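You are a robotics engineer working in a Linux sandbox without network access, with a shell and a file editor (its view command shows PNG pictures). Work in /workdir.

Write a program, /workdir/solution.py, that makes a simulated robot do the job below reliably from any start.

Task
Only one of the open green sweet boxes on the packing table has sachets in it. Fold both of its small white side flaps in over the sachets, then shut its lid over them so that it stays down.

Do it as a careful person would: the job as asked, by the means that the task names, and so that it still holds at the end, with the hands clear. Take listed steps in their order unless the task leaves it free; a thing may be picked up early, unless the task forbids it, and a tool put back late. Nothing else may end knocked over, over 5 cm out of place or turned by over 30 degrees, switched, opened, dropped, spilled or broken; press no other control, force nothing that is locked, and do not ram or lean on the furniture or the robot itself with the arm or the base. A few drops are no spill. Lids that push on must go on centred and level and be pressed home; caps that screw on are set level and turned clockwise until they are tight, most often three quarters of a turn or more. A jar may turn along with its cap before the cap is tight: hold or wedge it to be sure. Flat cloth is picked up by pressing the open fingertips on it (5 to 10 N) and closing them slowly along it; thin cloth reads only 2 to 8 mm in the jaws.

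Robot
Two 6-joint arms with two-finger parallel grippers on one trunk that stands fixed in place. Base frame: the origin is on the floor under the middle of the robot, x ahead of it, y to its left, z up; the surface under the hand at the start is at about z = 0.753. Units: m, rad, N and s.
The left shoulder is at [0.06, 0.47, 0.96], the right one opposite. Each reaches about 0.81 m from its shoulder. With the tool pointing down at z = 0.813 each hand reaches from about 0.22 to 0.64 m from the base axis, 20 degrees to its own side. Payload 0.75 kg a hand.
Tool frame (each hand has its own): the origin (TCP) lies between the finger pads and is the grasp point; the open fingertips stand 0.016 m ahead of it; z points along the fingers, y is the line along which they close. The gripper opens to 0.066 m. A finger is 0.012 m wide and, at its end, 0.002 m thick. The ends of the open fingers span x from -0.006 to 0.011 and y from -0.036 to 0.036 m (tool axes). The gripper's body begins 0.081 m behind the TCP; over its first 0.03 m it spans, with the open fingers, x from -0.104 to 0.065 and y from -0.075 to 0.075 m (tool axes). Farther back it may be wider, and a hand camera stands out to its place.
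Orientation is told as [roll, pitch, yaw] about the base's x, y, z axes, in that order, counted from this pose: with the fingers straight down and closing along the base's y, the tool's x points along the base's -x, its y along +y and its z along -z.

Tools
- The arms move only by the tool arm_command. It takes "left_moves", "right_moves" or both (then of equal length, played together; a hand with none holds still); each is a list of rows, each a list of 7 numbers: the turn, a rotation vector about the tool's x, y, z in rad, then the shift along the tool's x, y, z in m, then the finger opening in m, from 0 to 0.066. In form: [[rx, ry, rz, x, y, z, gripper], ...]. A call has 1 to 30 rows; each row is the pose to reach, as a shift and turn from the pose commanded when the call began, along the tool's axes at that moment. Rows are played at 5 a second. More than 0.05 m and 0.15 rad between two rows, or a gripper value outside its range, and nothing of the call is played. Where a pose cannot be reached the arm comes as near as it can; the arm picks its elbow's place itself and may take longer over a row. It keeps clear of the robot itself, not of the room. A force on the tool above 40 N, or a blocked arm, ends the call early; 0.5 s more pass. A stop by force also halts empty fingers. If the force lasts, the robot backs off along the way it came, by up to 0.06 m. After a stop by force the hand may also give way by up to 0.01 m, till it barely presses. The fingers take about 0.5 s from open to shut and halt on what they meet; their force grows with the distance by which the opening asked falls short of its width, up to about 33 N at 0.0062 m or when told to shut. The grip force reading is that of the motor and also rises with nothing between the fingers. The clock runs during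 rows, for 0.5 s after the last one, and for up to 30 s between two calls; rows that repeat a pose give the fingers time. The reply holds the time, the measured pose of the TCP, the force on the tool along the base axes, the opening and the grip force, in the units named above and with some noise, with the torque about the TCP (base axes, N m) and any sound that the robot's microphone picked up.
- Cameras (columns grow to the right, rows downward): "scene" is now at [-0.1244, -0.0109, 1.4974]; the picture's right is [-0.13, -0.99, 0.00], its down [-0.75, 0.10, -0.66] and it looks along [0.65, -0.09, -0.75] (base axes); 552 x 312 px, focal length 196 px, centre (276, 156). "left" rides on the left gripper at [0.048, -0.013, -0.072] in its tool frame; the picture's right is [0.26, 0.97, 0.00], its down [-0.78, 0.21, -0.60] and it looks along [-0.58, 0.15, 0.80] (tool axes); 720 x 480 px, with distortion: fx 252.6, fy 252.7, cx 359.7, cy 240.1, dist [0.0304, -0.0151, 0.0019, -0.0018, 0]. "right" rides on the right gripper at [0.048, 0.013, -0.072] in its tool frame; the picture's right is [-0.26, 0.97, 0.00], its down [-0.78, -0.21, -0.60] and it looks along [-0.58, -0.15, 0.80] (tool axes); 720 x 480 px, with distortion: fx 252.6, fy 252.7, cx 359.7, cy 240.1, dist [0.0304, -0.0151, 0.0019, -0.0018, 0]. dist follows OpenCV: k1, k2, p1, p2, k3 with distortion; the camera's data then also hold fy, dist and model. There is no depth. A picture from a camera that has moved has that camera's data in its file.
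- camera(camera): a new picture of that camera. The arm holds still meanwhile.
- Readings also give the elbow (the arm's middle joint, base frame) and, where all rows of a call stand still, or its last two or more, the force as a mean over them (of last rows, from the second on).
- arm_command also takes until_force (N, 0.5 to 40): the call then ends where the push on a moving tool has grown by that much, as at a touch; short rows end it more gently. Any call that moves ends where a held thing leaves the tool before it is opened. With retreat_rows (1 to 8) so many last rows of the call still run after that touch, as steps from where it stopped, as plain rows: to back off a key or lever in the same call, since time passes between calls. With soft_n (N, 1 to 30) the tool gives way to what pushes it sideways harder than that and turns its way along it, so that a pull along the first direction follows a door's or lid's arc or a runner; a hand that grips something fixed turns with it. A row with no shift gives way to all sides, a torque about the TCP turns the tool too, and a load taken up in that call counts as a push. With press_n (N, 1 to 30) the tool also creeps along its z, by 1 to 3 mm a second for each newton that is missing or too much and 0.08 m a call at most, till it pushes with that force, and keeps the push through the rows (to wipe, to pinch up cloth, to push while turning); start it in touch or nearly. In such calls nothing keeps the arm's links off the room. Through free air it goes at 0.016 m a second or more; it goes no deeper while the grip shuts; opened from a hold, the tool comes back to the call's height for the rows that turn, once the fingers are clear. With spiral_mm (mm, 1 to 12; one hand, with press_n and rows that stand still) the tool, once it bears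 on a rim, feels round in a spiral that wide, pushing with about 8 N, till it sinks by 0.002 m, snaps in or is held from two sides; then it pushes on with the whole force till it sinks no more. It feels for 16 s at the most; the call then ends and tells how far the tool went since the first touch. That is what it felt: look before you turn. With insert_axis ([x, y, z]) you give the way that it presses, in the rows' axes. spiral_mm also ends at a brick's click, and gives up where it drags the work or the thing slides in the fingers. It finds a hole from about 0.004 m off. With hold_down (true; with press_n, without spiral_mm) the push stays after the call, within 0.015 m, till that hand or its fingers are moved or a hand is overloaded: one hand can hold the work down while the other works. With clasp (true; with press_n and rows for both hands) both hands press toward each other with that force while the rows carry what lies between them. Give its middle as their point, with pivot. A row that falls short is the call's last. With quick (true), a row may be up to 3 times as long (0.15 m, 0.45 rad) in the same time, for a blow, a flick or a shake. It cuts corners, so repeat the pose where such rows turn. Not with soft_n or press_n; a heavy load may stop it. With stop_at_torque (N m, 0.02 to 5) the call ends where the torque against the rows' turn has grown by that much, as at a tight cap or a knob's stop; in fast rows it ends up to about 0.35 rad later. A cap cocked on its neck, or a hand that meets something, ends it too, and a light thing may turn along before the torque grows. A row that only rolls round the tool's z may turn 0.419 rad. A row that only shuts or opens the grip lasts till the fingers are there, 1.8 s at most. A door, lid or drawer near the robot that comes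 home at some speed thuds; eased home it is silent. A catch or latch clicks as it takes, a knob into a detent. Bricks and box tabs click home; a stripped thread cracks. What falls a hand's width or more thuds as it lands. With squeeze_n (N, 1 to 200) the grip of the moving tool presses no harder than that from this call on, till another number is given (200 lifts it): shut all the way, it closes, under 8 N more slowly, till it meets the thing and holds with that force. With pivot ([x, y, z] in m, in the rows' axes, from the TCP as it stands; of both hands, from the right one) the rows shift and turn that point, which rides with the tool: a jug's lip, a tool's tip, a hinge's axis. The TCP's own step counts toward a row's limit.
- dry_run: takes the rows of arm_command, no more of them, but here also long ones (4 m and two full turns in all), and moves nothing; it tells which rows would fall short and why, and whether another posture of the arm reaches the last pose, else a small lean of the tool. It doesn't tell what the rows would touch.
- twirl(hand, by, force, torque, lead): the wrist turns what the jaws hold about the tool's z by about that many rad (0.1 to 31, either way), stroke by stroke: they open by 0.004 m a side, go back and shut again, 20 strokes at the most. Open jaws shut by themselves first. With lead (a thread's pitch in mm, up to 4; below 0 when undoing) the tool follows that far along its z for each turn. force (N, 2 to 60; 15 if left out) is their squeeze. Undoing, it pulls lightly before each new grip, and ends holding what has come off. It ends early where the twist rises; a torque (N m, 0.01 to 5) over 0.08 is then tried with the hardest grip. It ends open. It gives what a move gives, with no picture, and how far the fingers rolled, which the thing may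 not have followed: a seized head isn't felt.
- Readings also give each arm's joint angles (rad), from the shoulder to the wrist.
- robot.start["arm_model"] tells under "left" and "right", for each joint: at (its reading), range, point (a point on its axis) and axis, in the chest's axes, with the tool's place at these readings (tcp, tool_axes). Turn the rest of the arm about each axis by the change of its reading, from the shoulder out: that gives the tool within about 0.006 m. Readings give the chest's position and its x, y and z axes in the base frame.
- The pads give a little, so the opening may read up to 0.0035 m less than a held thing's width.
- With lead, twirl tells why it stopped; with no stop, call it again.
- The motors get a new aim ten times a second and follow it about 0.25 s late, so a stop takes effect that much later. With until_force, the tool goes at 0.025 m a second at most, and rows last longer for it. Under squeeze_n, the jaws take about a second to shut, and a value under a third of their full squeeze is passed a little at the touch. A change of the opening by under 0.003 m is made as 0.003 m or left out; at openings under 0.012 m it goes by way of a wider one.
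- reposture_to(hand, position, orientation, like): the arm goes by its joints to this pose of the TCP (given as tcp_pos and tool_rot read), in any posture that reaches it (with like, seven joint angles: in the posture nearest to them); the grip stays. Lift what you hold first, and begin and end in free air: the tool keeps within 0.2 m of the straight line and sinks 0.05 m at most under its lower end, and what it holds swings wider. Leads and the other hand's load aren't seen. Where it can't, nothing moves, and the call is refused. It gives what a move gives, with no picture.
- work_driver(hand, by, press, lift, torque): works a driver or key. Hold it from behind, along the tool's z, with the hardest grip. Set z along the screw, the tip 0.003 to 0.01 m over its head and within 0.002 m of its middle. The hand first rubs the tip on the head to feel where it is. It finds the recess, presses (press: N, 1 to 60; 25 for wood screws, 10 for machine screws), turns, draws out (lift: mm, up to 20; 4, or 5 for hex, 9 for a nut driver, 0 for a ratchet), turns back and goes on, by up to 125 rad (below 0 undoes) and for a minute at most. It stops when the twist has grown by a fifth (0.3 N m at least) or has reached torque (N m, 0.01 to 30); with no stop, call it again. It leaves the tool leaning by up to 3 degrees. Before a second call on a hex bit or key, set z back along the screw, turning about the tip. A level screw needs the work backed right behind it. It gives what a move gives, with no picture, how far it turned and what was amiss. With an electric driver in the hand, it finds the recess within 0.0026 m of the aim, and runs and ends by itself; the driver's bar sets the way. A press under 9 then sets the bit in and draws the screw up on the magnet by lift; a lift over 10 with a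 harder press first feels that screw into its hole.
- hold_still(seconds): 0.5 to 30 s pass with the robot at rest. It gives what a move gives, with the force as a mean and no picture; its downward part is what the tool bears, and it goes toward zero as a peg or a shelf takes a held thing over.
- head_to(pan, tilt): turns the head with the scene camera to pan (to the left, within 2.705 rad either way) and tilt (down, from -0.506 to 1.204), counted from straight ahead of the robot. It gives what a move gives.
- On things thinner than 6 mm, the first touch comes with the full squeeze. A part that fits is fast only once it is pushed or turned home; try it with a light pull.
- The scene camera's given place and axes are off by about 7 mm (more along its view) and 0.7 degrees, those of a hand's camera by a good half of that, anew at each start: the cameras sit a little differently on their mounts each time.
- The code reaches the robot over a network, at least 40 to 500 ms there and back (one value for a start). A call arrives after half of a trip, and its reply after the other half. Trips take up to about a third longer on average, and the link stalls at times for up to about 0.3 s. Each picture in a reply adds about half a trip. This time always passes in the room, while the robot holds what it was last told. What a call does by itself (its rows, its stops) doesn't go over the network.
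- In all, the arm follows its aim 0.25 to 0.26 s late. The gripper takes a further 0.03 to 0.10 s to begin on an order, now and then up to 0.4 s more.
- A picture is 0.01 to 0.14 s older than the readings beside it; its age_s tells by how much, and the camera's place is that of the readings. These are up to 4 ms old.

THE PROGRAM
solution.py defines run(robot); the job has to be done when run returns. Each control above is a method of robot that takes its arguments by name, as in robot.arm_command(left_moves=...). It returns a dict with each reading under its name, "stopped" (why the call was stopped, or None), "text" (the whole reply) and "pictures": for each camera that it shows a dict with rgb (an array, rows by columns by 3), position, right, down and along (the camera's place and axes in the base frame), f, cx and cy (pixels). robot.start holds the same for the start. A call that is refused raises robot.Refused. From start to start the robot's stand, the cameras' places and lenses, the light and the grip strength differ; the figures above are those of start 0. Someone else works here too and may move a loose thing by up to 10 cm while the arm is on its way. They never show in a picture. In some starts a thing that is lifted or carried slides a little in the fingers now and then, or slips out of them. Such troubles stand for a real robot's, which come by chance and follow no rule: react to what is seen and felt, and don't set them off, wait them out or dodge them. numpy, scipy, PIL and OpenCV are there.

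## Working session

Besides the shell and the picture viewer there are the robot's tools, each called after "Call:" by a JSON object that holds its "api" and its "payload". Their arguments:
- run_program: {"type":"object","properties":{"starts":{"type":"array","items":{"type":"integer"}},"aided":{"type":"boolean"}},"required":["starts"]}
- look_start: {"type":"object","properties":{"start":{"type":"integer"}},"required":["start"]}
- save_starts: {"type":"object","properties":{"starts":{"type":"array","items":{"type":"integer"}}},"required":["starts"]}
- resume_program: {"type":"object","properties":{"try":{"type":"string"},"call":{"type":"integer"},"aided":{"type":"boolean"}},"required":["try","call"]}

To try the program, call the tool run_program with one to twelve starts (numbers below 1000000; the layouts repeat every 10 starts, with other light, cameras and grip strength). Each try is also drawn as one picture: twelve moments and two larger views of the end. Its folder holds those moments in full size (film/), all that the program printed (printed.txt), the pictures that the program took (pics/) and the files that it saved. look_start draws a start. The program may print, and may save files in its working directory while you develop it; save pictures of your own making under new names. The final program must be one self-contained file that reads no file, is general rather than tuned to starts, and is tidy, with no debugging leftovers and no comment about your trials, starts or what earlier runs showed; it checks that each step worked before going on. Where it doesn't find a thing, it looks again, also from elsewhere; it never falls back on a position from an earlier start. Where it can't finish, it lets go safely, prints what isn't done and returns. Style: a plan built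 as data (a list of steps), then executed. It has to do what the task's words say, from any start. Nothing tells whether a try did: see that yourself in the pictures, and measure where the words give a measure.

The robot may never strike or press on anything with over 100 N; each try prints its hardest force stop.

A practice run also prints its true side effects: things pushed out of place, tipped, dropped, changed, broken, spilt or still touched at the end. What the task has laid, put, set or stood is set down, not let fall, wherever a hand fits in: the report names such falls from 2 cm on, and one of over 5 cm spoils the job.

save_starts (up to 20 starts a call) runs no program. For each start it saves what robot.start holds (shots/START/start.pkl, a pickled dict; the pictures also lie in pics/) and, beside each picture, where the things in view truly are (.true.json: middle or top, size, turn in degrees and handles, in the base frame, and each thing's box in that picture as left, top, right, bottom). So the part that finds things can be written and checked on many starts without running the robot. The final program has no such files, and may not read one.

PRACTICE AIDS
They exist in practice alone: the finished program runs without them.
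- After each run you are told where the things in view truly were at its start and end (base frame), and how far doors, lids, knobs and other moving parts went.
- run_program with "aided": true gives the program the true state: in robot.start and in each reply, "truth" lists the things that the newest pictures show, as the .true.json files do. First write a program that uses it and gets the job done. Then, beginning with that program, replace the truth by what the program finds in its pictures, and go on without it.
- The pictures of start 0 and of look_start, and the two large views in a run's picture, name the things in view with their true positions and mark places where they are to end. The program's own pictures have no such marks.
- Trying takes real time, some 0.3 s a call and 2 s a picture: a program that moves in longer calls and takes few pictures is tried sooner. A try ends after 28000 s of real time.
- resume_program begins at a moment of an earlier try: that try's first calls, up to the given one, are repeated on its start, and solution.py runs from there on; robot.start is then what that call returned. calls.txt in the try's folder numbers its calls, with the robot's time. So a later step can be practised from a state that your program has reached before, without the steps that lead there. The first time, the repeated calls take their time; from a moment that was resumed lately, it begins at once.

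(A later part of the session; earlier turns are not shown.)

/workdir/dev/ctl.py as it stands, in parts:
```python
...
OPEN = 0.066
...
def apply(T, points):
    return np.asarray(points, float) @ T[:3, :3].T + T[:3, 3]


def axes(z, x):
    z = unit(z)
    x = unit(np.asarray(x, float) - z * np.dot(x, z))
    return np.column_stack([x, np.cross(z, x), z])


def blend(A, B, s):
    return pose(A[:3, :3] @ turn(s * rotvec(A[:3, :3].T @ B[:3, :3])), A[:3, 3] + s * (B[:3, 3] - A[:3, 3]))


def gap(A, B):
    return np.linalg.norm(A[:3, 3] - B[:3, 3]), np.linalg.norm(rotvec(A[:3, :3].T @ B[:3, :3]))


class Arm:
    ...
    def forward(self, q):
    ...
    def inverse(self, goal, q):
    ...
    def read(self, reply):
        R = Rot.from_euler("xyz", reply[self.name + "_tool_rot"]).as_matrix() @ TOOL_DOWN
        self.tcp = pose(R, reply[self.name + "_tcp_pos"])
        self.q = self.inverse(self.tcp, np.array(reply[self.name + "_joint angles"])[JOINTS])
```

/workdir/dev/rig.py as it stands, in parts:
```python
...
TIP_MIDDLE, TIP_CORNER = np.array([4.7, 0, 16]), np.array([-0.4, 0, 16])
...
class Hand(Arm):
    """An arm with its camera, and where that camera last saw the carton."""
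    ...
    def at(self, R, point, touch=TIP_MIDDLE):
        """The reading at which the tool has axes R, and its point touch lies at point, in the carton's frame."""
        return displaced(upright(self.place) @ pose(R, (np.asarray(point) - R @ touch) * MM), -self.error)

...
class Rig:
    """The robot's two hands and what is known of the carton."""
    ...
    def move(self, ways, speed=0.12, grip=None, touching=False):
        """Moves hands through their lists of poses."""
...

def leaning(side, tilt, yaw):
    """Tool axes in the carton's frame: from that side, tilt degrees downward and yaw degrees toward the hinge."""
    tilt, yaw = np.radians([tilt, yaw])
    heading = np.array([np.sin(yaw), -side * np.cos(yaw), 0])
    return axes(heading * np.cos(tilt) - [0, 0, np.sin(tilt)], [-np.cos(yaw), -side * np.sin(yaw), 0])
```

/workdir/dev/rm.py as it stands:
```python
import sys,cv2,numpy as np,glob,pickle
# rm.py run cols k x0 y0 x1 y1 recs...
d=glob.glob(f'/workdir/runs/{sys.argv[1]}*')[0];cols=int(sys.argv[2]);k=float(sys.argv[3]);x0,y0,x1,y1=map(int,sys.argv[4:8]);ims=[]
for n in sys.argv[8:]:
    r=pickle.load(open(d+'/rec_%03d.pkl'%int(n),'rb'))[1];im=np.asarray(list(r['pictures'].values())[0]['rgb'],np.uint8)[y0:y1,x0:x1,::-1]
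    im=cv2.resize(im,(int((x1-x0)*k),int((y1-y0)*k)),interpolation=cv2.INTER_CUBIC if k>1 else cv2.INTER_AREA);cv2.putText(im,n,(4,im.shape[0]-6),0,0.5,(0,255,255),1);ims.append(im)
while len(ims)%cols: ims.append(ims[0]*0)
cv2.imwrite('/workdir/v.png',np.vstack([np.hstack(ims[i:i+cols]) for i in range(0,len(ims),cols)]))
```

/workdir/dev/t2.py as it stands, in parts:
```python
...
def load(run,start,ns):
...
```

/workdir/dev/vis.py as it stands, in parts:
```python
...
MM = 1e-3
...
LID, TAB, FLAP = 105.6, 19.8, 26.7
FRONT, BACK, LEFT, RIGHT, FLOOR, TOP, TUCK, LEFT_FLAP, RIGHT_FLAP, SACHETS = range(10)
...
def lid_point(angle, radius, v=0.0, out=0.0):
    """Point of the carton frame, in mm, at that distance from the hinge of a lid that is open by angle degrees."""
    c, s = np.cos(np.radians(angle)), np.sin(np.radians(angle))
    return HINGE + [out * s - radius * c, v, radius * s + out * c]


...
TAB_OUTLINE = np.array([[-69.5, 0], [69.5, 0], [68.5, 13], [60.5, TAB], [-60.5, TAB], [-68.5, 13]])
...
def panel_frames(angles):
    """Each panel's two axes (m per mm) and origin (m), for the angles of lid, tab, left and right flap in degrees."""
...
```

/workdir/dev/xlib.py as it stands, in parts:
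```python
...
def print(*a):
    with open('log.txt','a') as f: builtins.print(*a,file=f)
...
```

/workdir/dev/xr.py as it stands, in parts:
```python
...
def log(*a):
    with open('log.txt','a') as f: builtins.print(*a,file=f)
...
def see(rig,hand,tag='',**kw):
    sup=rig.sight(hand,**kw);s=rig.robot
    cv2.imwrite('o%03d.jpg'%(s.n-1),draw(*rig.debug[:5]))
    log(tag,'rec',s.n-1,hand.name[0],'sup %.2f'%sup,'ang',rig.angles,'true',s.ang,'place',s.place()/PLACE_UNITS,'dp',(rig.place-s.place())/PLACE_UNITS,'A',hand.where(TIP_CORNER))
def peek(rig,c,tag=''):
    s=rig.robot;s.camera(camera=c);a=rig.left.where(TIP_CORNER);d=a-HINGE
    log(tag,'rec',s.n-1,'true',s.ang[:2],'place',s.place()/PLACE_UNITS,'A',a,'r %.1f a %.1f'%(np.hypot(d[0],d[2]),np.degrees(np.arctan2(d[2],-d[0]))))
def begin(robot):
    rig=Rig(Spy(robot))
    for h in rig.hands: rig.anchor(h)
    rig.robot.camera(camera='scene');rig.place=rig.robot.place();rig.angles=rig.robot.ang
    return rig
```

View /workdir/v.png

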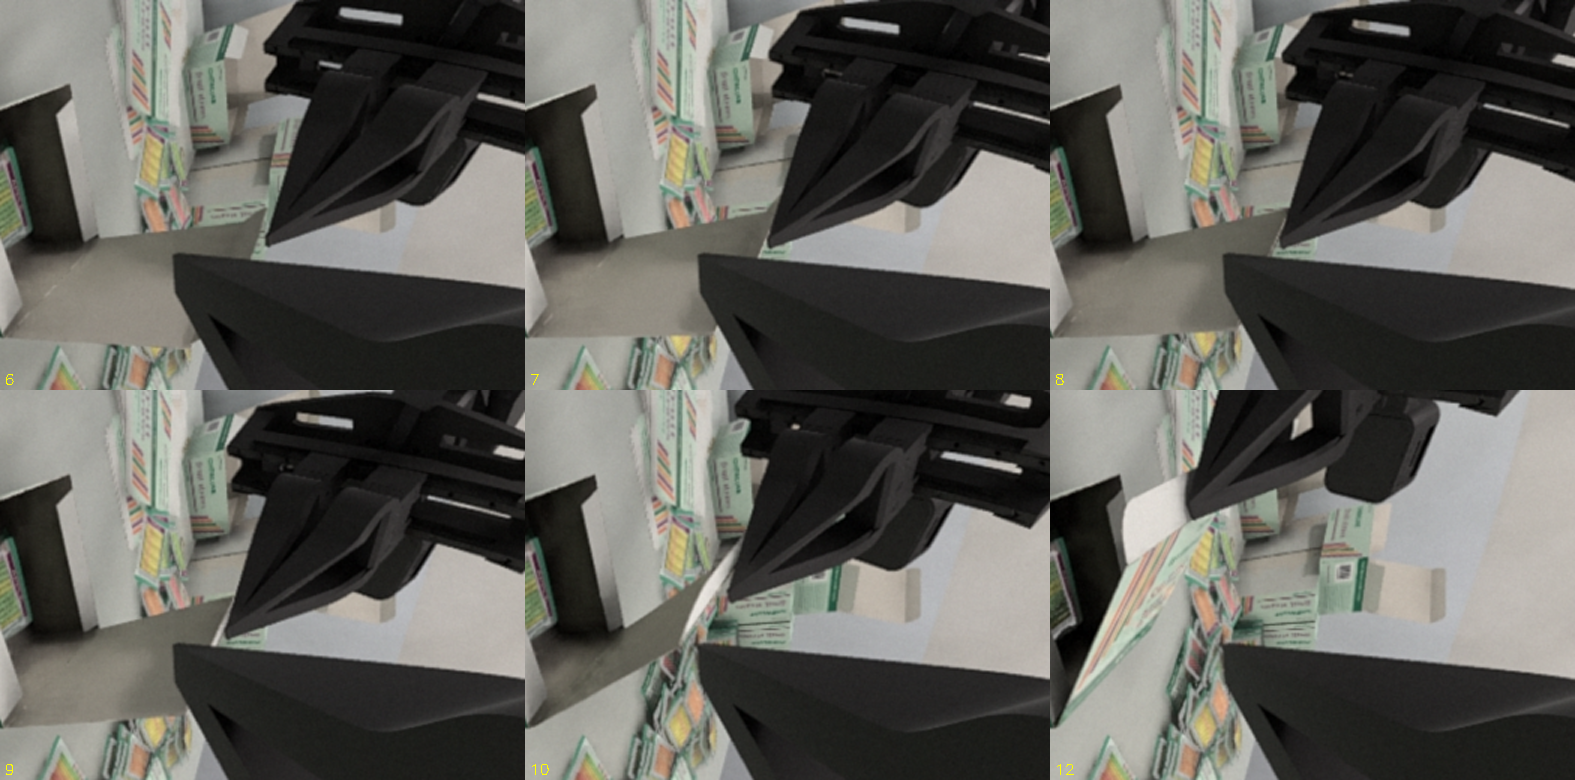

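```bash
cd /workdir; ls runs/005_start0 | grep -v rec_; grep -h "rec" runs/005_start0/printed.txt | tail -10 | cut -c1-130; grep -h rec runs/009_start0/log.txt | head -9| cut -c1-130;  cat dev/e5.py dev/e6.py; for r in 006 007 008; do echo $r; cat runs/${r}_start0/log.txt runs/${r}_start0/printed.txt 2>/dev/null| grep rec | sed -E 's/left=[-0-9.]+ //;s/righ=[-0-9.]+ //' | cut -c1-110; done
```

```text
calls.txt
film
film.png
pics
printed.txt
solution.py
 rec7 right t=13.3 left=-0.0 righ=-0.0 lid=88.0 tuck=62.1 ([0.376, -0.012, 0.786], -107.0, 0)
 rec8 right t=18.1 left=-0.0 righ=-0.0 lid=88.0 tuck=62.1 ([0.376, -0.012, 0.786], -107.0, 0)
 rec9 right t=19.9 left=-0.0 righ=-0.0 lid=88.0 tuck=62.1 ([0.376, -0.012, 0.786], -107.0, 0)
 rec10 right t=20.9 left=-0.0 righ=-0.0 lid=88.4 tuck=58.1 ([0.376, -0.012, 0.786], -107.0, 0)
 rec11 right t=22.0 left=-0.0 righ=-0.0 lid=89.2 tuck=40.4 ([0.376, -0.012, 0.786], -107.0, 0)
 rec12 right t=23.2 left=-0.0 righ=-0.0 lid=89.1 tuck=19.5 ([0.376, -0.012, 0.786], -107.0, 0)
 rec13 right t=24.2 left=-0.0 righ=-0.0 lid=87.9 tuck=8.0 ([0.376, -0.012, 0.786], -107.0, 0)
 rec14 right t=25.3 left=-0.0 righ=-0.0 lid=85.9 tuck=4.3 ([0.376, -0.012, 0.786], -107.0, 0)
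 rec15 right t=27.4 left=-0.0 righ=-0.0 lid=83.2 tuck=61.0 ([0.376, -0.013, 0.786], -107.0, 0)
 rec16 right t=33.1 left=-0.0 righ=-0.0 lid=83.2 tuck=61.0 ([0.376, -0.013, 0.786], -107.0, 0)
 rec0 right t=16.6 left=-0.0 righ=-0.0 lid=88.0 tuck=62.1 ([0.376, -0.012, 0.786], -107.0, 0)
 rec1 left t=21.4 left=-0.0 righ=-0.0 lid=88.0 tuck=62.1 ([0.376, -0.012, 0.786], -107.0, 0)
 rec2 right t=21.4 left=-0.0 righ=-0.0 lid=88.0 tuck=62.1 ([0.376, -0.012, 0.786], -107.0, 0)
 rec3 right t=23.0 left=-0.0 righ=-0.0 lid=87.6 tuck=53.1 ([0.376, -0.012, 0.786], -107.0, 0)
 rec4 right t=23.9 left=-0.0 righ=-0.0 lid=88.9 tuck=35.2 ([0.376, -0.012, 0.786], -107.0, 0)
 rec5 right t=25.1 left=-0.0 righ=-0.0 lid=86.5 tuck=27.1 ([0.376, -0.012, 0.786], -107.0, 0)
 rec6 right t=26.8 left=-0.0 righ=-0.0 lid=72.6 tuck=38.5 ([0.377, -0.012, 0.786], -107.0, 0)
 rec7 right t=28.4 left=-0.0 righ=-0.0 lid=61.3 tuck=57.7 ([0.377, -0.013, 0.786], -107.0, 0)
 rec8 right t=29.9 left=-0.0 righ=-0.0 lid=55.3 tuck=57.7 ([0.377, -0.013, 0.786], -107.0, 0)
def run(robot):
    x=X(robot); x.cam('right')
    B=x.box()
    RL=side(1,40,0.0)
    x.go(left=[tip(B,RL,(75,0,140)),tip(B,RL,onlid(100,92))],right=tip(B,side(-1,35,0.1),(0,-140,80)),tag='over')
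    prev=100
    for a in (80,60,40,20,10):
        x.go(left=[tip(B,RL,onlid(b,92)) for b in np.linspace(prev,a,4)[1:]],speed=0.05,tag=str(a)); x.cam('right'); prev=a
    x.go(left=tip(B,RL,onlid(30,92)),speed=0.05,tag='up'); x.cam('right')
    for a in (2,0,-2):
        x.go(left=tip(B,RL,onlid(a,92)),speed=0.03,tag=str(a),learn=False); x.cam('right')
    x.go(left=tip(B,RL,onlid(30,92)),speed=0.03,tag='up'); x.cam('right')
    x.take(robot.hold_still(seconds=5)); x.cam('right'); x.cam('left')
def run(robot):
    x=X(robot); x.cam('right')
    B=x.box()
    RR=side(-1,40,0.0); RP=front(52)
    x.go(left=[tip(B,side(1,30),(10,60,150)),tip(B,side(1,30),(-90,60,150)),corner(B,RP,(-110,20,120))],grip={'left':0.05},tag='away')
    x.cam('left'); B=x.box()
    x.go(right=[tip(B,RR,(40,-120,150)),tip(B,RR,(80,0,150)),tip(B,RR,onlid(103,92))],tag='over')
    x.go(right=[tip(B,RR,onlid(b,92)) for b in np.linspace(103,27,12)[1:]],speed=0.05,tag='lid'); x.cam('left')
    RB=side(-1,55,0.0); B=x.box()
    x.go(right=[tip(B,RR,onlid(50,92)),tip(B,RB,(72,5,40)),tip(B,RB,(72,5,-15))],speed=0.08,tag='back'); x.cam('right')
    x.go(right=[tip(B,RB,(66,5,-15))],speed=0.08,tag='back'); x.cam('right')
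    B=x.box()
    x.go(left=corner(B,RP,(-52,0,62)),speed=0.08,tag='over'); x.cam('left')
    for u,w in ((-52,50),(-51,44),(-50,38),(-49,32),(-48,26),(-47,20),(-46,14),(-46,8),(-46,3)):
        x.go(left=corner(B,RP,(u,0,w)),speed=0.03,tag=str(w),learn=False); x.cam('left')
    x.go(left=corner(B,RP,(-65,0,6)),speed=0.03,tag='off'); x.cam('left')
006
 rec0 right t=34.8 lid=83.2 tuck=61.0 ([0.376, -0.013, 0.786], -107.0, 0)
 rec1 right t=39.1 lid=71.1 tuck=61.0 ([0.376, -0.013, 0.786], -107.0, 0)
 rec2 right t=41.0 lid=54.7 tuck=61.0 ([0.376, -0.013, 0.786], -107.0, 0)
 rec3 right t=42.7 lid=38.1 tuck=61.0 ([0.376, -0.013, 0.786], -107.0, 0)
 rec4 right t=44.8 lid=19.6 tuck=61.0 ([0.376, -0.013, 0.786], -107.0, 0)
 rec5 right t=46.1 lid=11.4 tuck=61.0 ([0.376, -0.013, 0.786], -107.0, 0)
 rec6 right t=47.8 lid=11.0 tuck=61.0 ([0.376, -0.013, 0.786], -107.0, 0)
 rec7 right t=50.2 lid=4.1 tuck=61.0 ([0.376, -0.013, 0.786], -107.0, 0)
 rec8 right t=51.3 lid=3.5 tuck=61.0 ([0.376, -0.013, 0.786], -107.0, 0)
 rec9 right t=52.4 lid=1.0 tuck=61.3 ([0.376, -0.013, 0.786], -107.0, 0)
 rec10 right t=55.1 lid=0.8 tuck=66.7 ([0.376, -0.013, 0.786], -107.0, 0)
 rec11 right t=60.8 lid=0.8 tuck=66.7 ([0.376, -0.013, 0.786], -107.0, 0)
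 rec12 left t=60.8 lid=0.8 tuck=66.7 ([0.376, -0.013, 0.786], -107.0, 0)
007
 rec0 right t=34.8 lid=83.2 tuck=61.0 ([0.376, -0.013, 0.786], -107.0, 0)
 rec1 left t=39.1 lid=60.4 tuck=58.1 ([0.395, -0.005, 0.786], -109.0, 0)
 rec2 left t=48.0 lid=24.4 tuck=58.1 ([0.395, -0.005, 0.786], -109.0, 0)
 rec3 right t=51.9 lid=0.8 tuck=66.3 ([0.4, 0.0, 0.786], -109.0, 0)
 rec4 right t=53.2 lid=0.7 tuck=69.1 ([0.4, 0.0, 0.786], -109.0, 0)
 rec5 left t=55.1 lid=0.6 tuck=69.8 ([0.4, 0.001, 0.786], -108.0, 0)
 rec6 left t=56.4 lid=0.6 tuck=69.8 ([0.399, 0.001, 0.786], -108.0, 0)
 rec7 left t=57.3 lid=0.6 tuck=69.8 ([0.399, 0.001, 0.786], -108.0, 0)
 rec8 left t=58.4 lid=0.6 tuck=69.8 ([0.399, 0.001, 0.786], -108.0, 0)
 rec9 left t=59.5 lid=0.6 tuck=69.8 ([0.399, 0.001, 0.786], -108.0, 0)
 rec10 left t=60.6 lid=0.6 tuck=69.8 ([0.399, 0.001, 0.786], -108.0, 0)
 rec11 left t=61.6 lid=0.6 tuck=69.8 ([0.399, 0.002, 0.786], -108.0, 0)
 rec12 left t=62.5 lid=0.6 tuck=69.8 ([0.399, 0.002, 0.786], -108.0, 0)
 rec13 left t=63.4 lid=0.4 tuck=76.3 ([0.398, 0.002, 0.786], -108.0, 0)
 rec14 left t=64.5 lid=0.1 tuck=80.0 ([0.398, 0.002, 0.786], -108.0, 0)
 rec15 left t=66.2 lid=0.4 tuck=75.3 ([0.398, 0.002, 0.786], -108.0, 0)
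008
 rec0 right t=34.8 lid=83.2 tuck=61.0 ([0.376, -0.013, 0.786], -107.0, 0)
 rec1 left t=40.1 lid=69.1 tuck=59.3 ([0.38, -0.013, 0.786], -107.0, 0)
 rec2 left t=49.2 lid=23.2 tuck=59.3 ([0.38, -0.013, 0.786], -107.0, 0)
 rec3 right t=53.1 lid=22.5 tuck=59.3 ([0.38, -0.013, 0.786], -107.0, 0)
 rec4 right t=54.2 lid=22.5 tuck=59.3 ([0.376, -0.009, 0.786], -110.0, 0)
 rec5 left t=56.1 lid=22.5 tuck=59.3 ([0.376, -0.009, 0.786], -110.0, 0)
 rec6 left t=57.4 lid=22.5 tuck=59.3 ([0.376, -0.009, 0.786], -110.0, 0)
 rec7 left t=58.3 lid=21.5 tuck=59.3 ([0.376, -0.009, 0.786], -110.0, 0)
 rec8 left t=59.4 lid=17.8 tuck=58.6 ([0.376, -0.009, 0.786], -110.0, 0)
 rec9 left t=60.5 lid=12.8 tuck=58.6 ([0.376, -0.009, 0.786], -110.0, 0)
 rec10 left t=61.4 lid=8.9 tuck=58.6 ([0.376, -0.008, 0.786], -110.0, 0)
 rec11 left t=62.2 lid=5.3 tuck=58.6 ([0.376, -0.008, 0.786], -110.0, 0)
 rec12 left t=63.5 lid=2.9 tuck=58.6 ([0.376, -0.008, 0.786], -110.0, 0)
 rec13 left t=64.8 lid=0.5 tuck=72.2 ([0.376, -0.008, 0.786], -110.0, 0)
 rec14 left t=65.9 lid=0.2 tuck=80.0 ([0.376, -0.009, 0.786], -110.0, 0)
 rec15 left t=67.6 lid=0.3 tuck=80.0 ([0.365, -0.005, 0.8], -110.0, 16)
```

```bash
cd /workdir/dev; python3 - <<'E'
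s=open('rig.py').read()
a=s.index('def leaning')
s=s[:a]+'''def leaning(side, tilt, ahead):
    """Tool axes in the carton's frame: from that side, tilt degrees downward and ahead degrees toward the hinge."""
    tilt, ahead = np.radians([tilt, ahead])
    return axes([np.tan(ahead), -side * np.cos(tilt), -np.sin(tilt)], [-1, 0, 0])
'''
open('rig.py','w').write(s)
E
cat > e10.py <<'E'
def run(robot):
    rig=begin(robot);L,R=rig.hands
    see(rig,L);see(rig,R)
    RP=leaning(1,48,11);RO=leaning(-1,40,5)
    A=lambda p:L.at(RP,p,TIP_CORNER)
    P=lambda p:R.at(RO,p)
    rig.move({L:[A((-40,125,80))],R:[P((0,-125,110))]})
    see(rig,R)
    rig.move({R:[P((85,-110,115)),P(lid_point(105,90,-15))]},grip=0)
    rig.move({R:[P(lid_point(b,90,-15)) for b in np.linspace(100,21,9)]},speed=.06)
    see(rig,L,'half',slack=(.1,.1,.1,.1)) if 0 else None
    rig.angles[0]=18;see(rig,L,'half',slack=(5,5,1,1))
    rig.move({L:[A((-85,90,60)),A((-85,20,20))]},grip=0)
    rig.move({L:[A((-78,15,4))]},speed=.05);peek(rig,'right','pre');peek(rig,'left','pre')
    for u in (-68,-62,-57,-53,-50):
        rig.move({L:[A((u,15,4))]},speed=.02,touching=True);peek(rig,'right',u)
    for a in (15,11,7,2):
        rig.move({R:[P(lid_point(a,90,-15))]},speed=.02,touching=True);peek(rig,'right',a)
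    rig.move({L:[A((-85,30,20))],R:[P((-40,-40,40))]},speed=.05);peek(rig,'right','off')
E
cat ctl.py vis.py rig.py xr.py e10.py > ../solution.py
```

```text
(no output)
```

Call:
{"api": "resume_program", "payload": {"try": "010_start3", "call": 18, "aided": true}}

```text
start 3: the program ran to its end; ended at 60 s after 34 calls; force stops 0; side effects: none; picture: runs/012_start3/film.png
truly, at the start (base frame, m): left packed box left dust flap middle [0.43, 0.055, 0.83], turned to 60.0 degrees (shut 0.0, open 150.0); left packed box right dust flap middle [0.404, -0.074, 0.83], turned to 60.0 degrees (shut 0.0, open 150.0); left packed box lid middle [0.465, -0.019, 0.874], turned to 88.0 degrees (shut 0.0, open 115.0); left packed box tuck flap middle [0.457, -0.018, 0.933], turned to 62.1 degrees (shut 10.0, open 80.0); right packed box tuck flap middle [0.425, -0.238, 0.81], turned to 10.0 degrees (shut 10.0, open 80.0); right packed box left dust flap middle [0.452, -0.163, 0.819], turned to -0.0 degrees (shut 0.0, open 150.0); right packed box lid middle [0.473, -0.219, 0.82], turned to -0.0 degrees (shut 0.0, open 115.0); packed sweet box middle [0.472, -0.219, 0.786], turned -68.0 degrees; packed sweet box middle [0.414, -0.009, 0.786], turned -101.0 degrees; sweet sachet middle [0.416, -0.01, 0.776], turned -11.0 degrees; sweet sachet middle [0.416, -0.01, 0.77], turned -11.0 degrees; sweet sachet middle [0.416, 0.0, 0.764], turned -11.0 degrees; sweet sachet middle [0.415, 0.01, 0.758], turned -11.0 degrees; tape roll middle [0.539, -0.426, 0.825], turned -162.0 degrees; sweet sachet middle [0.59, -0.269, 0.756], turned 151.0 degrees; tape dispenser middle [0.51, -0.435, 0.799], turned -72.0 degrees
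truly, at the end (base frame, m): left packed box right dust flap middle [0.413, -0.075, 0.819], turned to -0.0 degrees (shut 0.0, open 150.0); left packed box lid middle [0.431, -0.019, 0.821], turned to 1.0 degrees (shut 0.0, open 115.0); left packed box tuck flap middle [0.375, 0.002, 0.816], turned to 63.2 degrees (shut 10.0, open 80.0); packed sweet box middle [0.431, -0.019, 0.786], turned -110.0 degrees; right packed box lid middle [0.473, -0.219, 0.82], turned to -0.0 degrees (shut 0.0, open 115.0); packed sweet box middle [0.472, -0.219, 0.786], turned -68.0 degrees; sweet sachet middle [0.633, -0.009, 0.756], turned -84.0 degrees; sweet sachet middle [0.647, -0.063, 0.774], turned -64.0 degrees; tuck flap middle [0.464, 0.305, 0.754], turned to -0.3 degrees (shut 0.0, open 90.0); tuck flap middle [0.465, 0.309, 0.755], turned to -0.3 degrees (shut 0.0, open 90.0); sweet sachet middle [0.657, -0.067, 0.78], turned -70.0 degrees; sweet sachet middle [0.636, -0.153, 0.762], turned -48.0 degrees; sweet sachet middle [0.656, -0.086, 0.769], turned -135.0 degrees; sweet sachet middle [0.651, -0.101, 0.756], turned 102.0 degrees; tuck flap middle [0.412, 0.355, 0.76], turned to -0.0 degrees (shut 0.0, open 90.0); sweet sachet middle [0.59, -0.269, 0.756], turned 151.0 degrees
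truly, parts that move: left packed box left dust flap turns from 0 (shut) to 150 (open) degrees: 60 at the start, -0 to 60 on the way, -0 at the end; left packed box right dust flap turns from 0 (shut) to 150 (open) degrees: 60 at the start, -0 to 60 on the way, -0 at the end; left packed box lid turns from 0 (shut) to 115 (open) degrees: 88 at the start, 0.7 to 88 on the way, 1 at the end; left packed box tuck flap turns from 10 (shut) to 80 (open) degrees: 62.1 at the start, 60.9 to 67.6 on the way, 63.2 at the end; right packed box tuck flap turns from 10 (shut) to 80 (open) degrees: 10 at the start, 10 to 10 on the way, 10 at the end; right packed box left dust flap turns from 0 (shut) to 150 (open) degrees: -0 at the start, -0 to -0 on the way, -0 at the end; right packed box lid turns from 0 (shut) to 115 (open) degrees: -0 at the start, -0 to -0 on the way, -0 at the end; tuck flap turns from 0 (shut) to 90 (open) degrees: -0.3 at the start, -0.3 to -0.3 on the way, -0.3 at the end
```

```bash
cd /workdir; d=$(ls -d runs/* | tail -1); cat $d/log.txt
```

```text
 rec 1 l sup 0.88 ang [87.8 52.2  0.4 -0.8] true [88.  52.1 -0.  -0. ] place [414.   -9.4 818.9 -11.5] dp [-3.3 -0.6 -0.4 -0.4] A [-10.1 112.5  82.2]
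 rec 2 r sup 0.81 ang [87.7 52.8  0.8  0.9] true [88.  52.1 -0.  -0. ] place [414.   -9.4 818.9 -11.5] dp [-5.3  1.8 -0.7  1.6] A [ -10.2 -112.9   83.4]
 rec 3 r sup 0.85 ang [88.  55.5  0.2  0.8] true [88.  52.1 -0.  -0. ] place [414.   -9.4 818.9 -11.5] dp [-6.4  1.8 -0.9  1.1] A [   8.  -125.7  110.3]
half rec 4 l sup 0.77 ang [17.6 63.7 -0.1  0.8] true [17.7 52.1 -0.  -0. ] place [414.   -9.4 818.9 -11.5] dp [-5.4  0.3 -0.8 -0. ] A [-38.3 126.1  78.7]
pre rec 5 true [17.6 52.1] place [414.   -9.4 818.9 -11.5] A [-77.3  15.2   3.3] r 131.3 a 0.6
pre rec 6 true [17.6 52.1] place [414.   -9.4 818.9 -11.5] A [-77.3  15.2   3.3] r 131.3 a 0.6
-68 rec 7 true [17.1 51.8] place [417.5 -11.5 818.9 -13.3] A [-68.4  15.3   2.6] r 122.4 a 0.4
-62 rec 8 true [16.6 51.1] place [420.6 -13.5 818.9 -15.7] A [-62.1  14.9   3. ] r 116.1 a 0.6
-57 rec 9 true [16.1 50.9] place [423.7 -14.5 818.9 -16.8] A [-58.   16.1   2.3] r 112.0 a 0.3
-53 rec 10 true [15.6 52.4] place [426.9 -16.6 818.9 -18.6] A [-53.2  16.6   2.8] r 107.2 a 0.5
-50 rec 11 true [15.6 53. ] place [429.  -18.  818.9 -19.3] A [-50.2  16.2   3.3] r 104.2 a 0.8
15 rec 12 true [11.3 53. ] place [429.4 -17.9 818.9 -19.9] A [-49.9  16.3   3.3] r 103.9 a 0.8
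11 rec 13 true [ 7.5 52. ] place [430.8 -18.4 818.9 -20.4] A [-49.9  16.4   3. ] r 103.9 a 0.7
7 rec 14 true [ 3.5 52. ] place [430.8 -18.4 818.9 -20.4] A [-49.9  16.4   3. ] r 103.9 a 0.7
2 rec 15 true [ 0.7 57.6] place [430.8 -18.4 818.9 -20.4] A [-49.9  16.4   3. ] r 103.9 a 0.7
off rec 16 true [ 1.  53.2] place [430.8 -18.7 818.9 -20.4] A [-85.1  31.3  18.8] r 140.1 a 7.0
```

```bash
cd /workdir
cd dev; cat >> rig.py <<'E'


def tab_grip(hand, lid, tab, depth=6.0, drop=5.5):
    """The reading at which the fingertips reach depth mm over the tab's end, drop mm from its crease."""
    along, inward = panel_frames([lid, tab, 0, 0])[TUCK, 1] / MM, np.array([0, -hand.side, 0])
    point = lid_point(lid, LID, hand.side * (TAB_OUTLINE[1, 0] - depth)) + drop * along
    return hand.at(axes(inward + np.tan(np.radians(11)) * along, along), point, TIP_CORNER)
E
cat > t5.py <<'E'
from dbg import *
exec(open('rig.py').read())
np.set_printoptions(precision=2)
d=pickle.load(open('/workdir/shots/0/start.pkl','rb'))
body=np.array([[x,y,z] for x in(-104,65) for y in(-75,75) for z in(-81,-111)])*MM
for pl in ([.38,0,.818,-.25],[.34,.06,.818,-.14],[.44,-.06,.818,-.37],[.53,-.05,.818,-.2],[.30,.14,.818,-.2]):
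    L=Hand('left',d);L.place=np.array(pl);q=L.q;A=L.tcp;print(pl)
    for T in [L.at(leaning(1,55,8),(-15,110,80)),tab_grip(L,30,52,-40),tab_grip(L,30,52),tab_grip(L,18,-4),tab_grip(L,7,-4)]:
        for s in np.linspace(0,1,10): q=L.inverse(blend(A,T,s),q)
        A=T;print('  ',q,'%.4f'%gap(L.forward(q)[0],T)[0],'low %.0f'%((apply(T,body)[:,2].min()-.753)*1e3),'wrist',apply(T,[0,0,-.2]))
E
python3 t5.py
```

```text
[0.38, 0, 0.818, -0.25]
   [ 0.61  0.33  1.77  0.74  0.81 -0.06] 0.0000 low 174 wrist [0.4  0.24 1.07]
   [ 0.38  0.81  1.73  1.5   1.58 -1.11] 0.0000 low 38 wrist [0.46 0.31 0.88]
   [ 0.48  0.82  1.69  1.59  1.52 -1.08] 0.0000 low 38 wrist [0.45 0.27 0.88]
   [ 0.5   0.73  1.86  1.65  1.3  -2.34] 0.0000 low 32 wrist [0.41 0.28 0.89]
   [ 0.51  0.77  1.89  1.7   1.28 -2.6 ] 0.0000 low 25 wrist [0.4  0.28 0.87]
[0.34, 0.06, 0.818, -0.14]
   [ 0.57  0.08  2.13  0.82  0.68 -0.12] 0.0000 low 174 wrist [0.33 0.3  1.07]
   [ 0.28  0.67  2.12  1.51  1.56 -1.36] 0.0000 low 38 wrist [0.38 0.38 0.88]
   [ 0.41  0.68  2.09  1.63  1.52 -1.33] 0.0000 low 38 wrist [0.38 0.33 0.88]
   [ 0.44  0.61  2.23  1.75  1.32 -2.59] 0.0000 low 32 wrist [0.34 0.34 0.89]
   [ 0.45  0.66  2.25  1.82  1.32 -2.86] 0.0000 low 25 wrist [0.33 0.34 0.87]
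[0.44, -0.06, 0.818, -0.37]
   [0.61 0.67 1.19 0.64 1.06 0.03] 0.0000 low 174 wrist [0.49 0.17 1.07]
   [ 0.43  1.1   1.05  1.48  1.66 -0.73] 0.0000 low 38 wrist [0.55 0.24 0.88]
   [ 0.52  1.12  1.01  1.53  1.59 -0.7 ] 0.0000 low 38 wrist [0.54 0.2  0.88]
   [ 0.53  0.98  1.27  1.49  1.37 -1.99] 0.0000 low 32 wrist [0.5  0.21 0.89]
   [ 0.53  1.    1.32  1.53  1.33 -2.25] 0.0000 low 25 wrist [0.49 0.21 0.87]
[0.53, -0.05, 0.818, -0.2]
   [0.54 0.81 0.92 0.58 1.11 0.19] 0.0000 low 174 wrist [0.54 0.19 1.07]
   [ 0.37  1.2   0.83  1.54  1.58 -0.6 ] 0.0000 low 38 wrist [0.59 0.27 0.88]
   [ 0.45  1.22  0.73  1.57  1.51 -0.55] 0.0188 low 38 wrist [0.58 0.22 0.88]
   [ 0.46  1.08  1.06  1.53  1.29 -1.87] 0.0000 low 32 wrist [0.55 0.23 0.89]
   [ 0.47  1.09  1.12  1.57  1.25 -2.13] 0.0000 low 25 wrist [0.54 0.23 0.87]
[0.3, 0.14, 0.818, -0.2]
   [ 0.36 -0.09  2.35  0.84  0.81 -0.37] 0.0000 low 174 wrist [0.31 0.38 1.07]
   [ 0.05  0.63  2.25  1.23  1.63 -1.46] 0.0000 low 38 wrist [0.36 0.46 0.88]
   [ 0.2   0.63  2.26  1.38  1.59 -1.46] 0.0000 low 38 wrist [0.35 0.41 0.88]
   [ 0.2   0.56  2.4   1.49  1.39 -2.71] 0.0000 low 32 wrist [0.32 0.42 0.89]
   [ 0.2   0.63  2.42  1.54  1.38 -3.  ] 0.0000 low 25 wrist [0.31 0.42 0.87]
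```

```bash
cd /workdir/dev; cat > e11.py <<'E'
def run(robot):
    rig=begin(robot);L,R=rig.hands
    see(rig,L);see(rig,R)
    RO=leaning(-1,40,5)
    P=lambda p:R.at(RO,p)
    rig.move({L:[tab_grip(L,45,40,-70)],R:[P((0,-125,110))]})
    see(rig,R);see(rig,L)
    rig.move({R:[P((85,-110,115)),P(lid_point(105,90,-15))]},grip=0)
    rig.move({R:[P(lid_point(b,90,-15)) for b in np.linspace(100,35,8)]},speed=.06)
    rig.move({R:[P(lid_point(55,100,-25)),P((-40,-125,90))]})
    rig.move({R:[P((-60,-125,70))],L:[tab_grip(L,32,52,-45)]},grip=OPEN)
    rig.angles[:2]=32,52;see(rig,R,'half',slack=(5,1,1,1));see(rig,L,'half',slack=(1,1,1,1))
    lid=rig.angles[0]
    rig.move({L:[tab_grip(L,lid,52,-15)]},speed=.05);see(rig,L,'near',slack=(.5,1,1,1),drift=1)
    lid=rig.angles[0]
    rig.move({L:[tab_grip(L,lid,52,-8)]},grip=.016,speed=.02)
    rig.move({L:[tab_grip(L,lid,52,7,6)]},speed=.02);peek(rig,'left','in')
    rig.move({L:[tab_grip(L,lid,52,7,6)]},grip=0,touching=True);peek(rig,'left','pinch');log(rig.readings['left_grip_width'])
    for l,t in ((28,30),(24,10),(20,-4),(13,-4),(10,-4),(7.5,-4)):
        rig.move({L:[tab_grip(L,l,t,7,6)]},speed=.03,touching=True);peek(rig,'right',(l,t))
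    peek(rig,'left')
    rig.move({L:[tab_grip(L,l,t,7,6)]},grip=.012,touching=True);peek(rig,'right','open')
    rig.move({L:[tab_grip(L,l+1,t,-25,6)]},speed=.03,touching=True);peek(rig,'right','out');peek(rig,'left')
E
cat ctl.py vis.py rig.py xr.py e11.py > ../solution.py
```

```text
(no output)
```

Call:
{"api": "resume_program", "payload": {"try": "010_start3", "call": 18, "aided": true}}

```text
start 3: the program ran to its end; ended at 70 s after 39 calls; force stops 0; side effects: box flap l is still touched; picture: runs/013_start3/film.png
truly, at the start (base frame, m): left packed box left dust flap middle [0.43, 0.055, 0.83], turned to 60.0 degrees (shut 0.0, open 150.0); left packed box right dust flap middle [0.404, -0.074, 0.83], turned to 60.0 degrees (shut 0.0, open 150.0); left packed box lid middle [0.465, -0.019, 0.874], turned to 88.0 degrees (shut 0.0, open 115.0); left packed box tuck flap middle [0.457, -0.018, 0.933], turned to 62.1 degrees (shut 10.0, open 80.0); right packed box tuck flap middle [0.425, -0.238, 0.81], turned to 10.0 degrees (shut 10.0, open 80.0); right packed box left dust flap middle [0.452, -0.163, 0.819], turned to -0.0 degrees (shut 0.0, open 150.0); right packed box lid middle [0.473, -0.219, 0.82], turned to -0.0 degrees (shut 0.0, open 115.0); packed sweet box middle [0.472, -0.219, 0.786], turned -68.0 degrees; packed sweet box middle [0.414, -0.009, 0.786], turned -101.0 degrees; sweet sachet middle [0.416, -0.01, 0.776], turned -11.0 degrees; sweet sachet middle [0.416, -0.01, 0.77], turned -11.0 degrees; sweet sachet middle [0.416, 0.0, 0.764], turned -11.0 degrees; sweet sachet middle [0.415, 0.01, 0.758], turned -11.0 degrees; tape roll middle [0.539, -0.426, 0.825], turned -162.0 degrees; sweet sachet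 middle [0.59, -0.269, 0.756], turned 151.0 degrees; tape dispenser middle [0.51, -0.435, 0.799], turned -72.0 degrees
truly, at the end (base frame, m): left packed box right dust flap middle [0.398, -0.039, 0.819], turned to -0.0 degrees (shut 0.0, open 150.0); left packed box lid middle [0.413, 0.018, 0.828], turned to 8.5 degrees (shut 0.0, open 115.0); left packed box tuck flap middle [0.364, 0.033, 0.826], turned to 4.9 degrees (shut 10.0, open 80.0); sweet sachet middle [0.414, 0.039, 0.758], turned -17.0 degrees; packed sweet box middle [0.412, 0.018, 0.786], turned -107.0 degrees; sweet sachet middle [0.414, 0.029, 0.764], turned -17.0 degrees; right packed box left dust flap middle [0.452, -0.163, 0.819], turned to -0.0 degrees (shut 0.0, open 150.0); right packed box tuck flap middle [0.425, -0.238, 0.81], turned to 10.0 degrees (shut 10.0, open 80.0); right packed box lid middle [0.473, -0.219, 0.82], turned to -0.0 degrees (shut 0.0, open 115.0); packed sweet box middle [0.472, -0.219, 0.786], turned -68.0 degrees; tuck flap middle [0.464, 0.305, 0.754], turned to -0.3 degrees (shut 0.0, open 90.0); tuck flap middle [0.465, 0.309, 0.755], turned to -0.3 degrees (shut 0.0, open 90.0); tuck flap middle [0.412, 0.355, 0.76], turned to -0.0 degrees (shut 0.0, open 90.0); tuck flap middle [0.427, 0.354, 0.756], turned to 0.0 degrees (shut 0.0, open 90.0); tuck flap middle [0.432, 0.362, 0.759], turned to 0.0 degrees (shut 0.0, open 90.0); lid panel middle [0.465, 0.36, 0.756], turned to 0.8 degrees (shut 0.0, open 90.0)
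truly, parts that move: left packed box left dust flap turns from 0 (shut) to 150 (open) degrees: 60 at the start, -0 to 60 on the way, -0 at the end; left packed box right dust flap turns from 0 (shut) to 150 (open) degrees: 60 at the start, -0 to 60 on the way, -0 at the end; left packed box lid turns from 0 (shut) to 115 (open) degrees: 88 at the start, 8.5 to 88 on the way, 8.5 at the end; left packed box tuck flap turns from 10 (shut) to 80 (open) degrees: 62.1 at the start, 3.9 to 62.1 on the way, 4.9 at the end; right packed box tuck flap turns from 10 (shut) to 80 (open) degrees: 10 at the start, 10 to 10 on the way, 10 at the end; right packed box left dust flap turns from 0 (shut) to 150 (open) degrees: -0 at the start, -0 to -0 on the way, -0 at the end; right packed box lid turns from 0 (shut) to 115 (open) degrees: -0 at the start, -0 to -0 on the way, -0 at the end; tuck flap turns from 0 (shut) to 90 (open) degrees: -0.3 at the start, -0.3 to -0.3 on the way, -0.3 at the end
```

```bash
cd /workdir; d=$(ls -d runs/* | tail -1); cat $d/log.txt
```

```text
 rec 1 l sup 0.88 ang [87.7 52.2  0.3 -0.7] true [88.  52.1 -0.  -0. ] place [414.   -9.4 818.9 -11.5] dp [-3.3 -0.6 -0.4 -0.4] A [-10.1 112.5  82.2]
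 rec 2 r sup 0.81 ang [87.8 52.6  0.8  0.9] true [88.  52.1 -0.  -0. ] place [414.   -9.4 818.9 -11.5] dp [-5.4  1.8 -0.6  1.6] A [ -10.2 -112.9   83.4]
 rec 3 r sup 0.85 ang [87.9 54.9  0.4  0.9] true [88.  52.1 -0.  -0. ] place [414.   -9.4 818.9 -11.5] dp [-6.1  1.7 -0.8  1.2] A [   7.4 -125.8  109.8]
 rec 4 l sup 0.85 ang [87.7 48.4  1.3 -0. ] true [88.  52.1 -0.  -0. ] place [414.   -9.4 818.9 -11.5] dp [-6.6 -0.2 -1.1  0.7] A [-18.9 142.6  77.2]
half rec 5 r sup 0.76 ang [31.8 53.6  0.1  0.4] true [31.9 52.1 -0.  -0. ] place [414.   -9.4 818.9 -11.5] dp [-7.   1.2 -0.9  0.7] A [ -52.3 -126.7   69.9]
half rec 6 l sup 0.75 ang [31.6 53.7  0.4 -0.1] true [31.9 52.1 -0.  -0. ] place [414.   -9.4 818.9 -11.5] dp [-7.6  0.7 -0.9  0.7] A [-39.6 113.9  54.3]
near rec 7 l sup 0.71 ang [31.7 53.6  0.3  0.1] true [31.9 52.1 -0.  -0. ] place [414.   -9.4 818.9 -11.5] dp [-7.6  0.8 -0.9  0.7] A [-39.9  84.6  56.7]
in rec 8 true [31.9 52.1] place [414.   -9.4 818.9 -11.5] A [-42.3  62.1  56.7] r 110.8 a 29.7
pinch rec 9 true [32.4 49.8] place [414.3  -8.9 818.9 -11. ] A [-41.1  61.9  56.4] r 109.7 a 29.9
0.0
(28, 30) rec 10 true [25.7 31.7] place [413.3  -8.1 818.9 -11.5] A [-46.3  63.5  43. ] r 108.4 a 22.3
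(24, 10) rec 11 true [22.3 11.3] place [414.9  -8.1 818.9 -10.4] A [-46.6  63.3  35.2] r 106.0 a 18.4
     arm_command ['heard: thud'] None
(20, -4) rec 12 true [17.8 -2.2] place [415.9  -7.4 819.6 -10.4] A [-46.9  63.2  26.8] r 104.0 a 13.9
(13, -4) rec 13 true [12.9 -4.6] place [414.6  -7.9 819.9 -11. ] A [-48.9  63.1  18.9] r 104.3 a 9.4
(10, -4) rec 14 true [10.7 -5.8] place [414.3  -6.9 819.2 -11. ] A [-49.8  63.4  14.7] r 104.6 a 7.1
(7.5, -4) rec 15 true [ 8.6 -6.1] place [414.9  -7.1 819.6 -10.4] A [-49.6  63.1  10.6] r 104.0 a 4.9
 rec 16 true [ 8.6 -6.1] place [414.9  -7.1 819.6 -10.4] A [-49.6  63.1  10.6] r 104.0 a 4.9
open rec 17 true [ 8.5 -5.1] place [415.9  -9.1 818.9 -10.4] A [-50.4  62.4  10.7] r 104.8 a 4.9
out rec 18 true [ 8.5 -5.1] place [412.4  18.5 818.9 -16.8] A [-51.3  93.2  10.7] r 105.7 a 4.9
 rec 19 true [ 8.5 -5.1] place [412.1  18.5 818.9 -16.8] A [-51.3  93.2  10.7] r 105.7 a 4.9
```

```bash
cd /workdir/dev; python3 -c "
import pickle
for n in (8,9,15,17,18):
    _,r,rd=pickle.load(open('../runs/013_start3/rec_%03d.pkl'%n,'rb'));print(n,rd['left_grip_width'],rd['left_gripper_force'],rd['left_contact_force'],rd['clock'])"; python3 rm.py 013 3 1.4 150 20 570 330 7 8 9 16 19 15
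```

```text
8 0.0163 0.0 [-10.8, 7.1, 6.3] 49.5
9 0.0 31.5 [9.2, -6.4, -1.7] 51.6
15 0.0 31.6 [3.1, -1.4, 4.5] 63.5
17 0.0119 0.1 [-9.1, 4.6, 8.0] 66.2
18 0.0119 0.1 [8.9, -6.5, -10.1] 69.0
```

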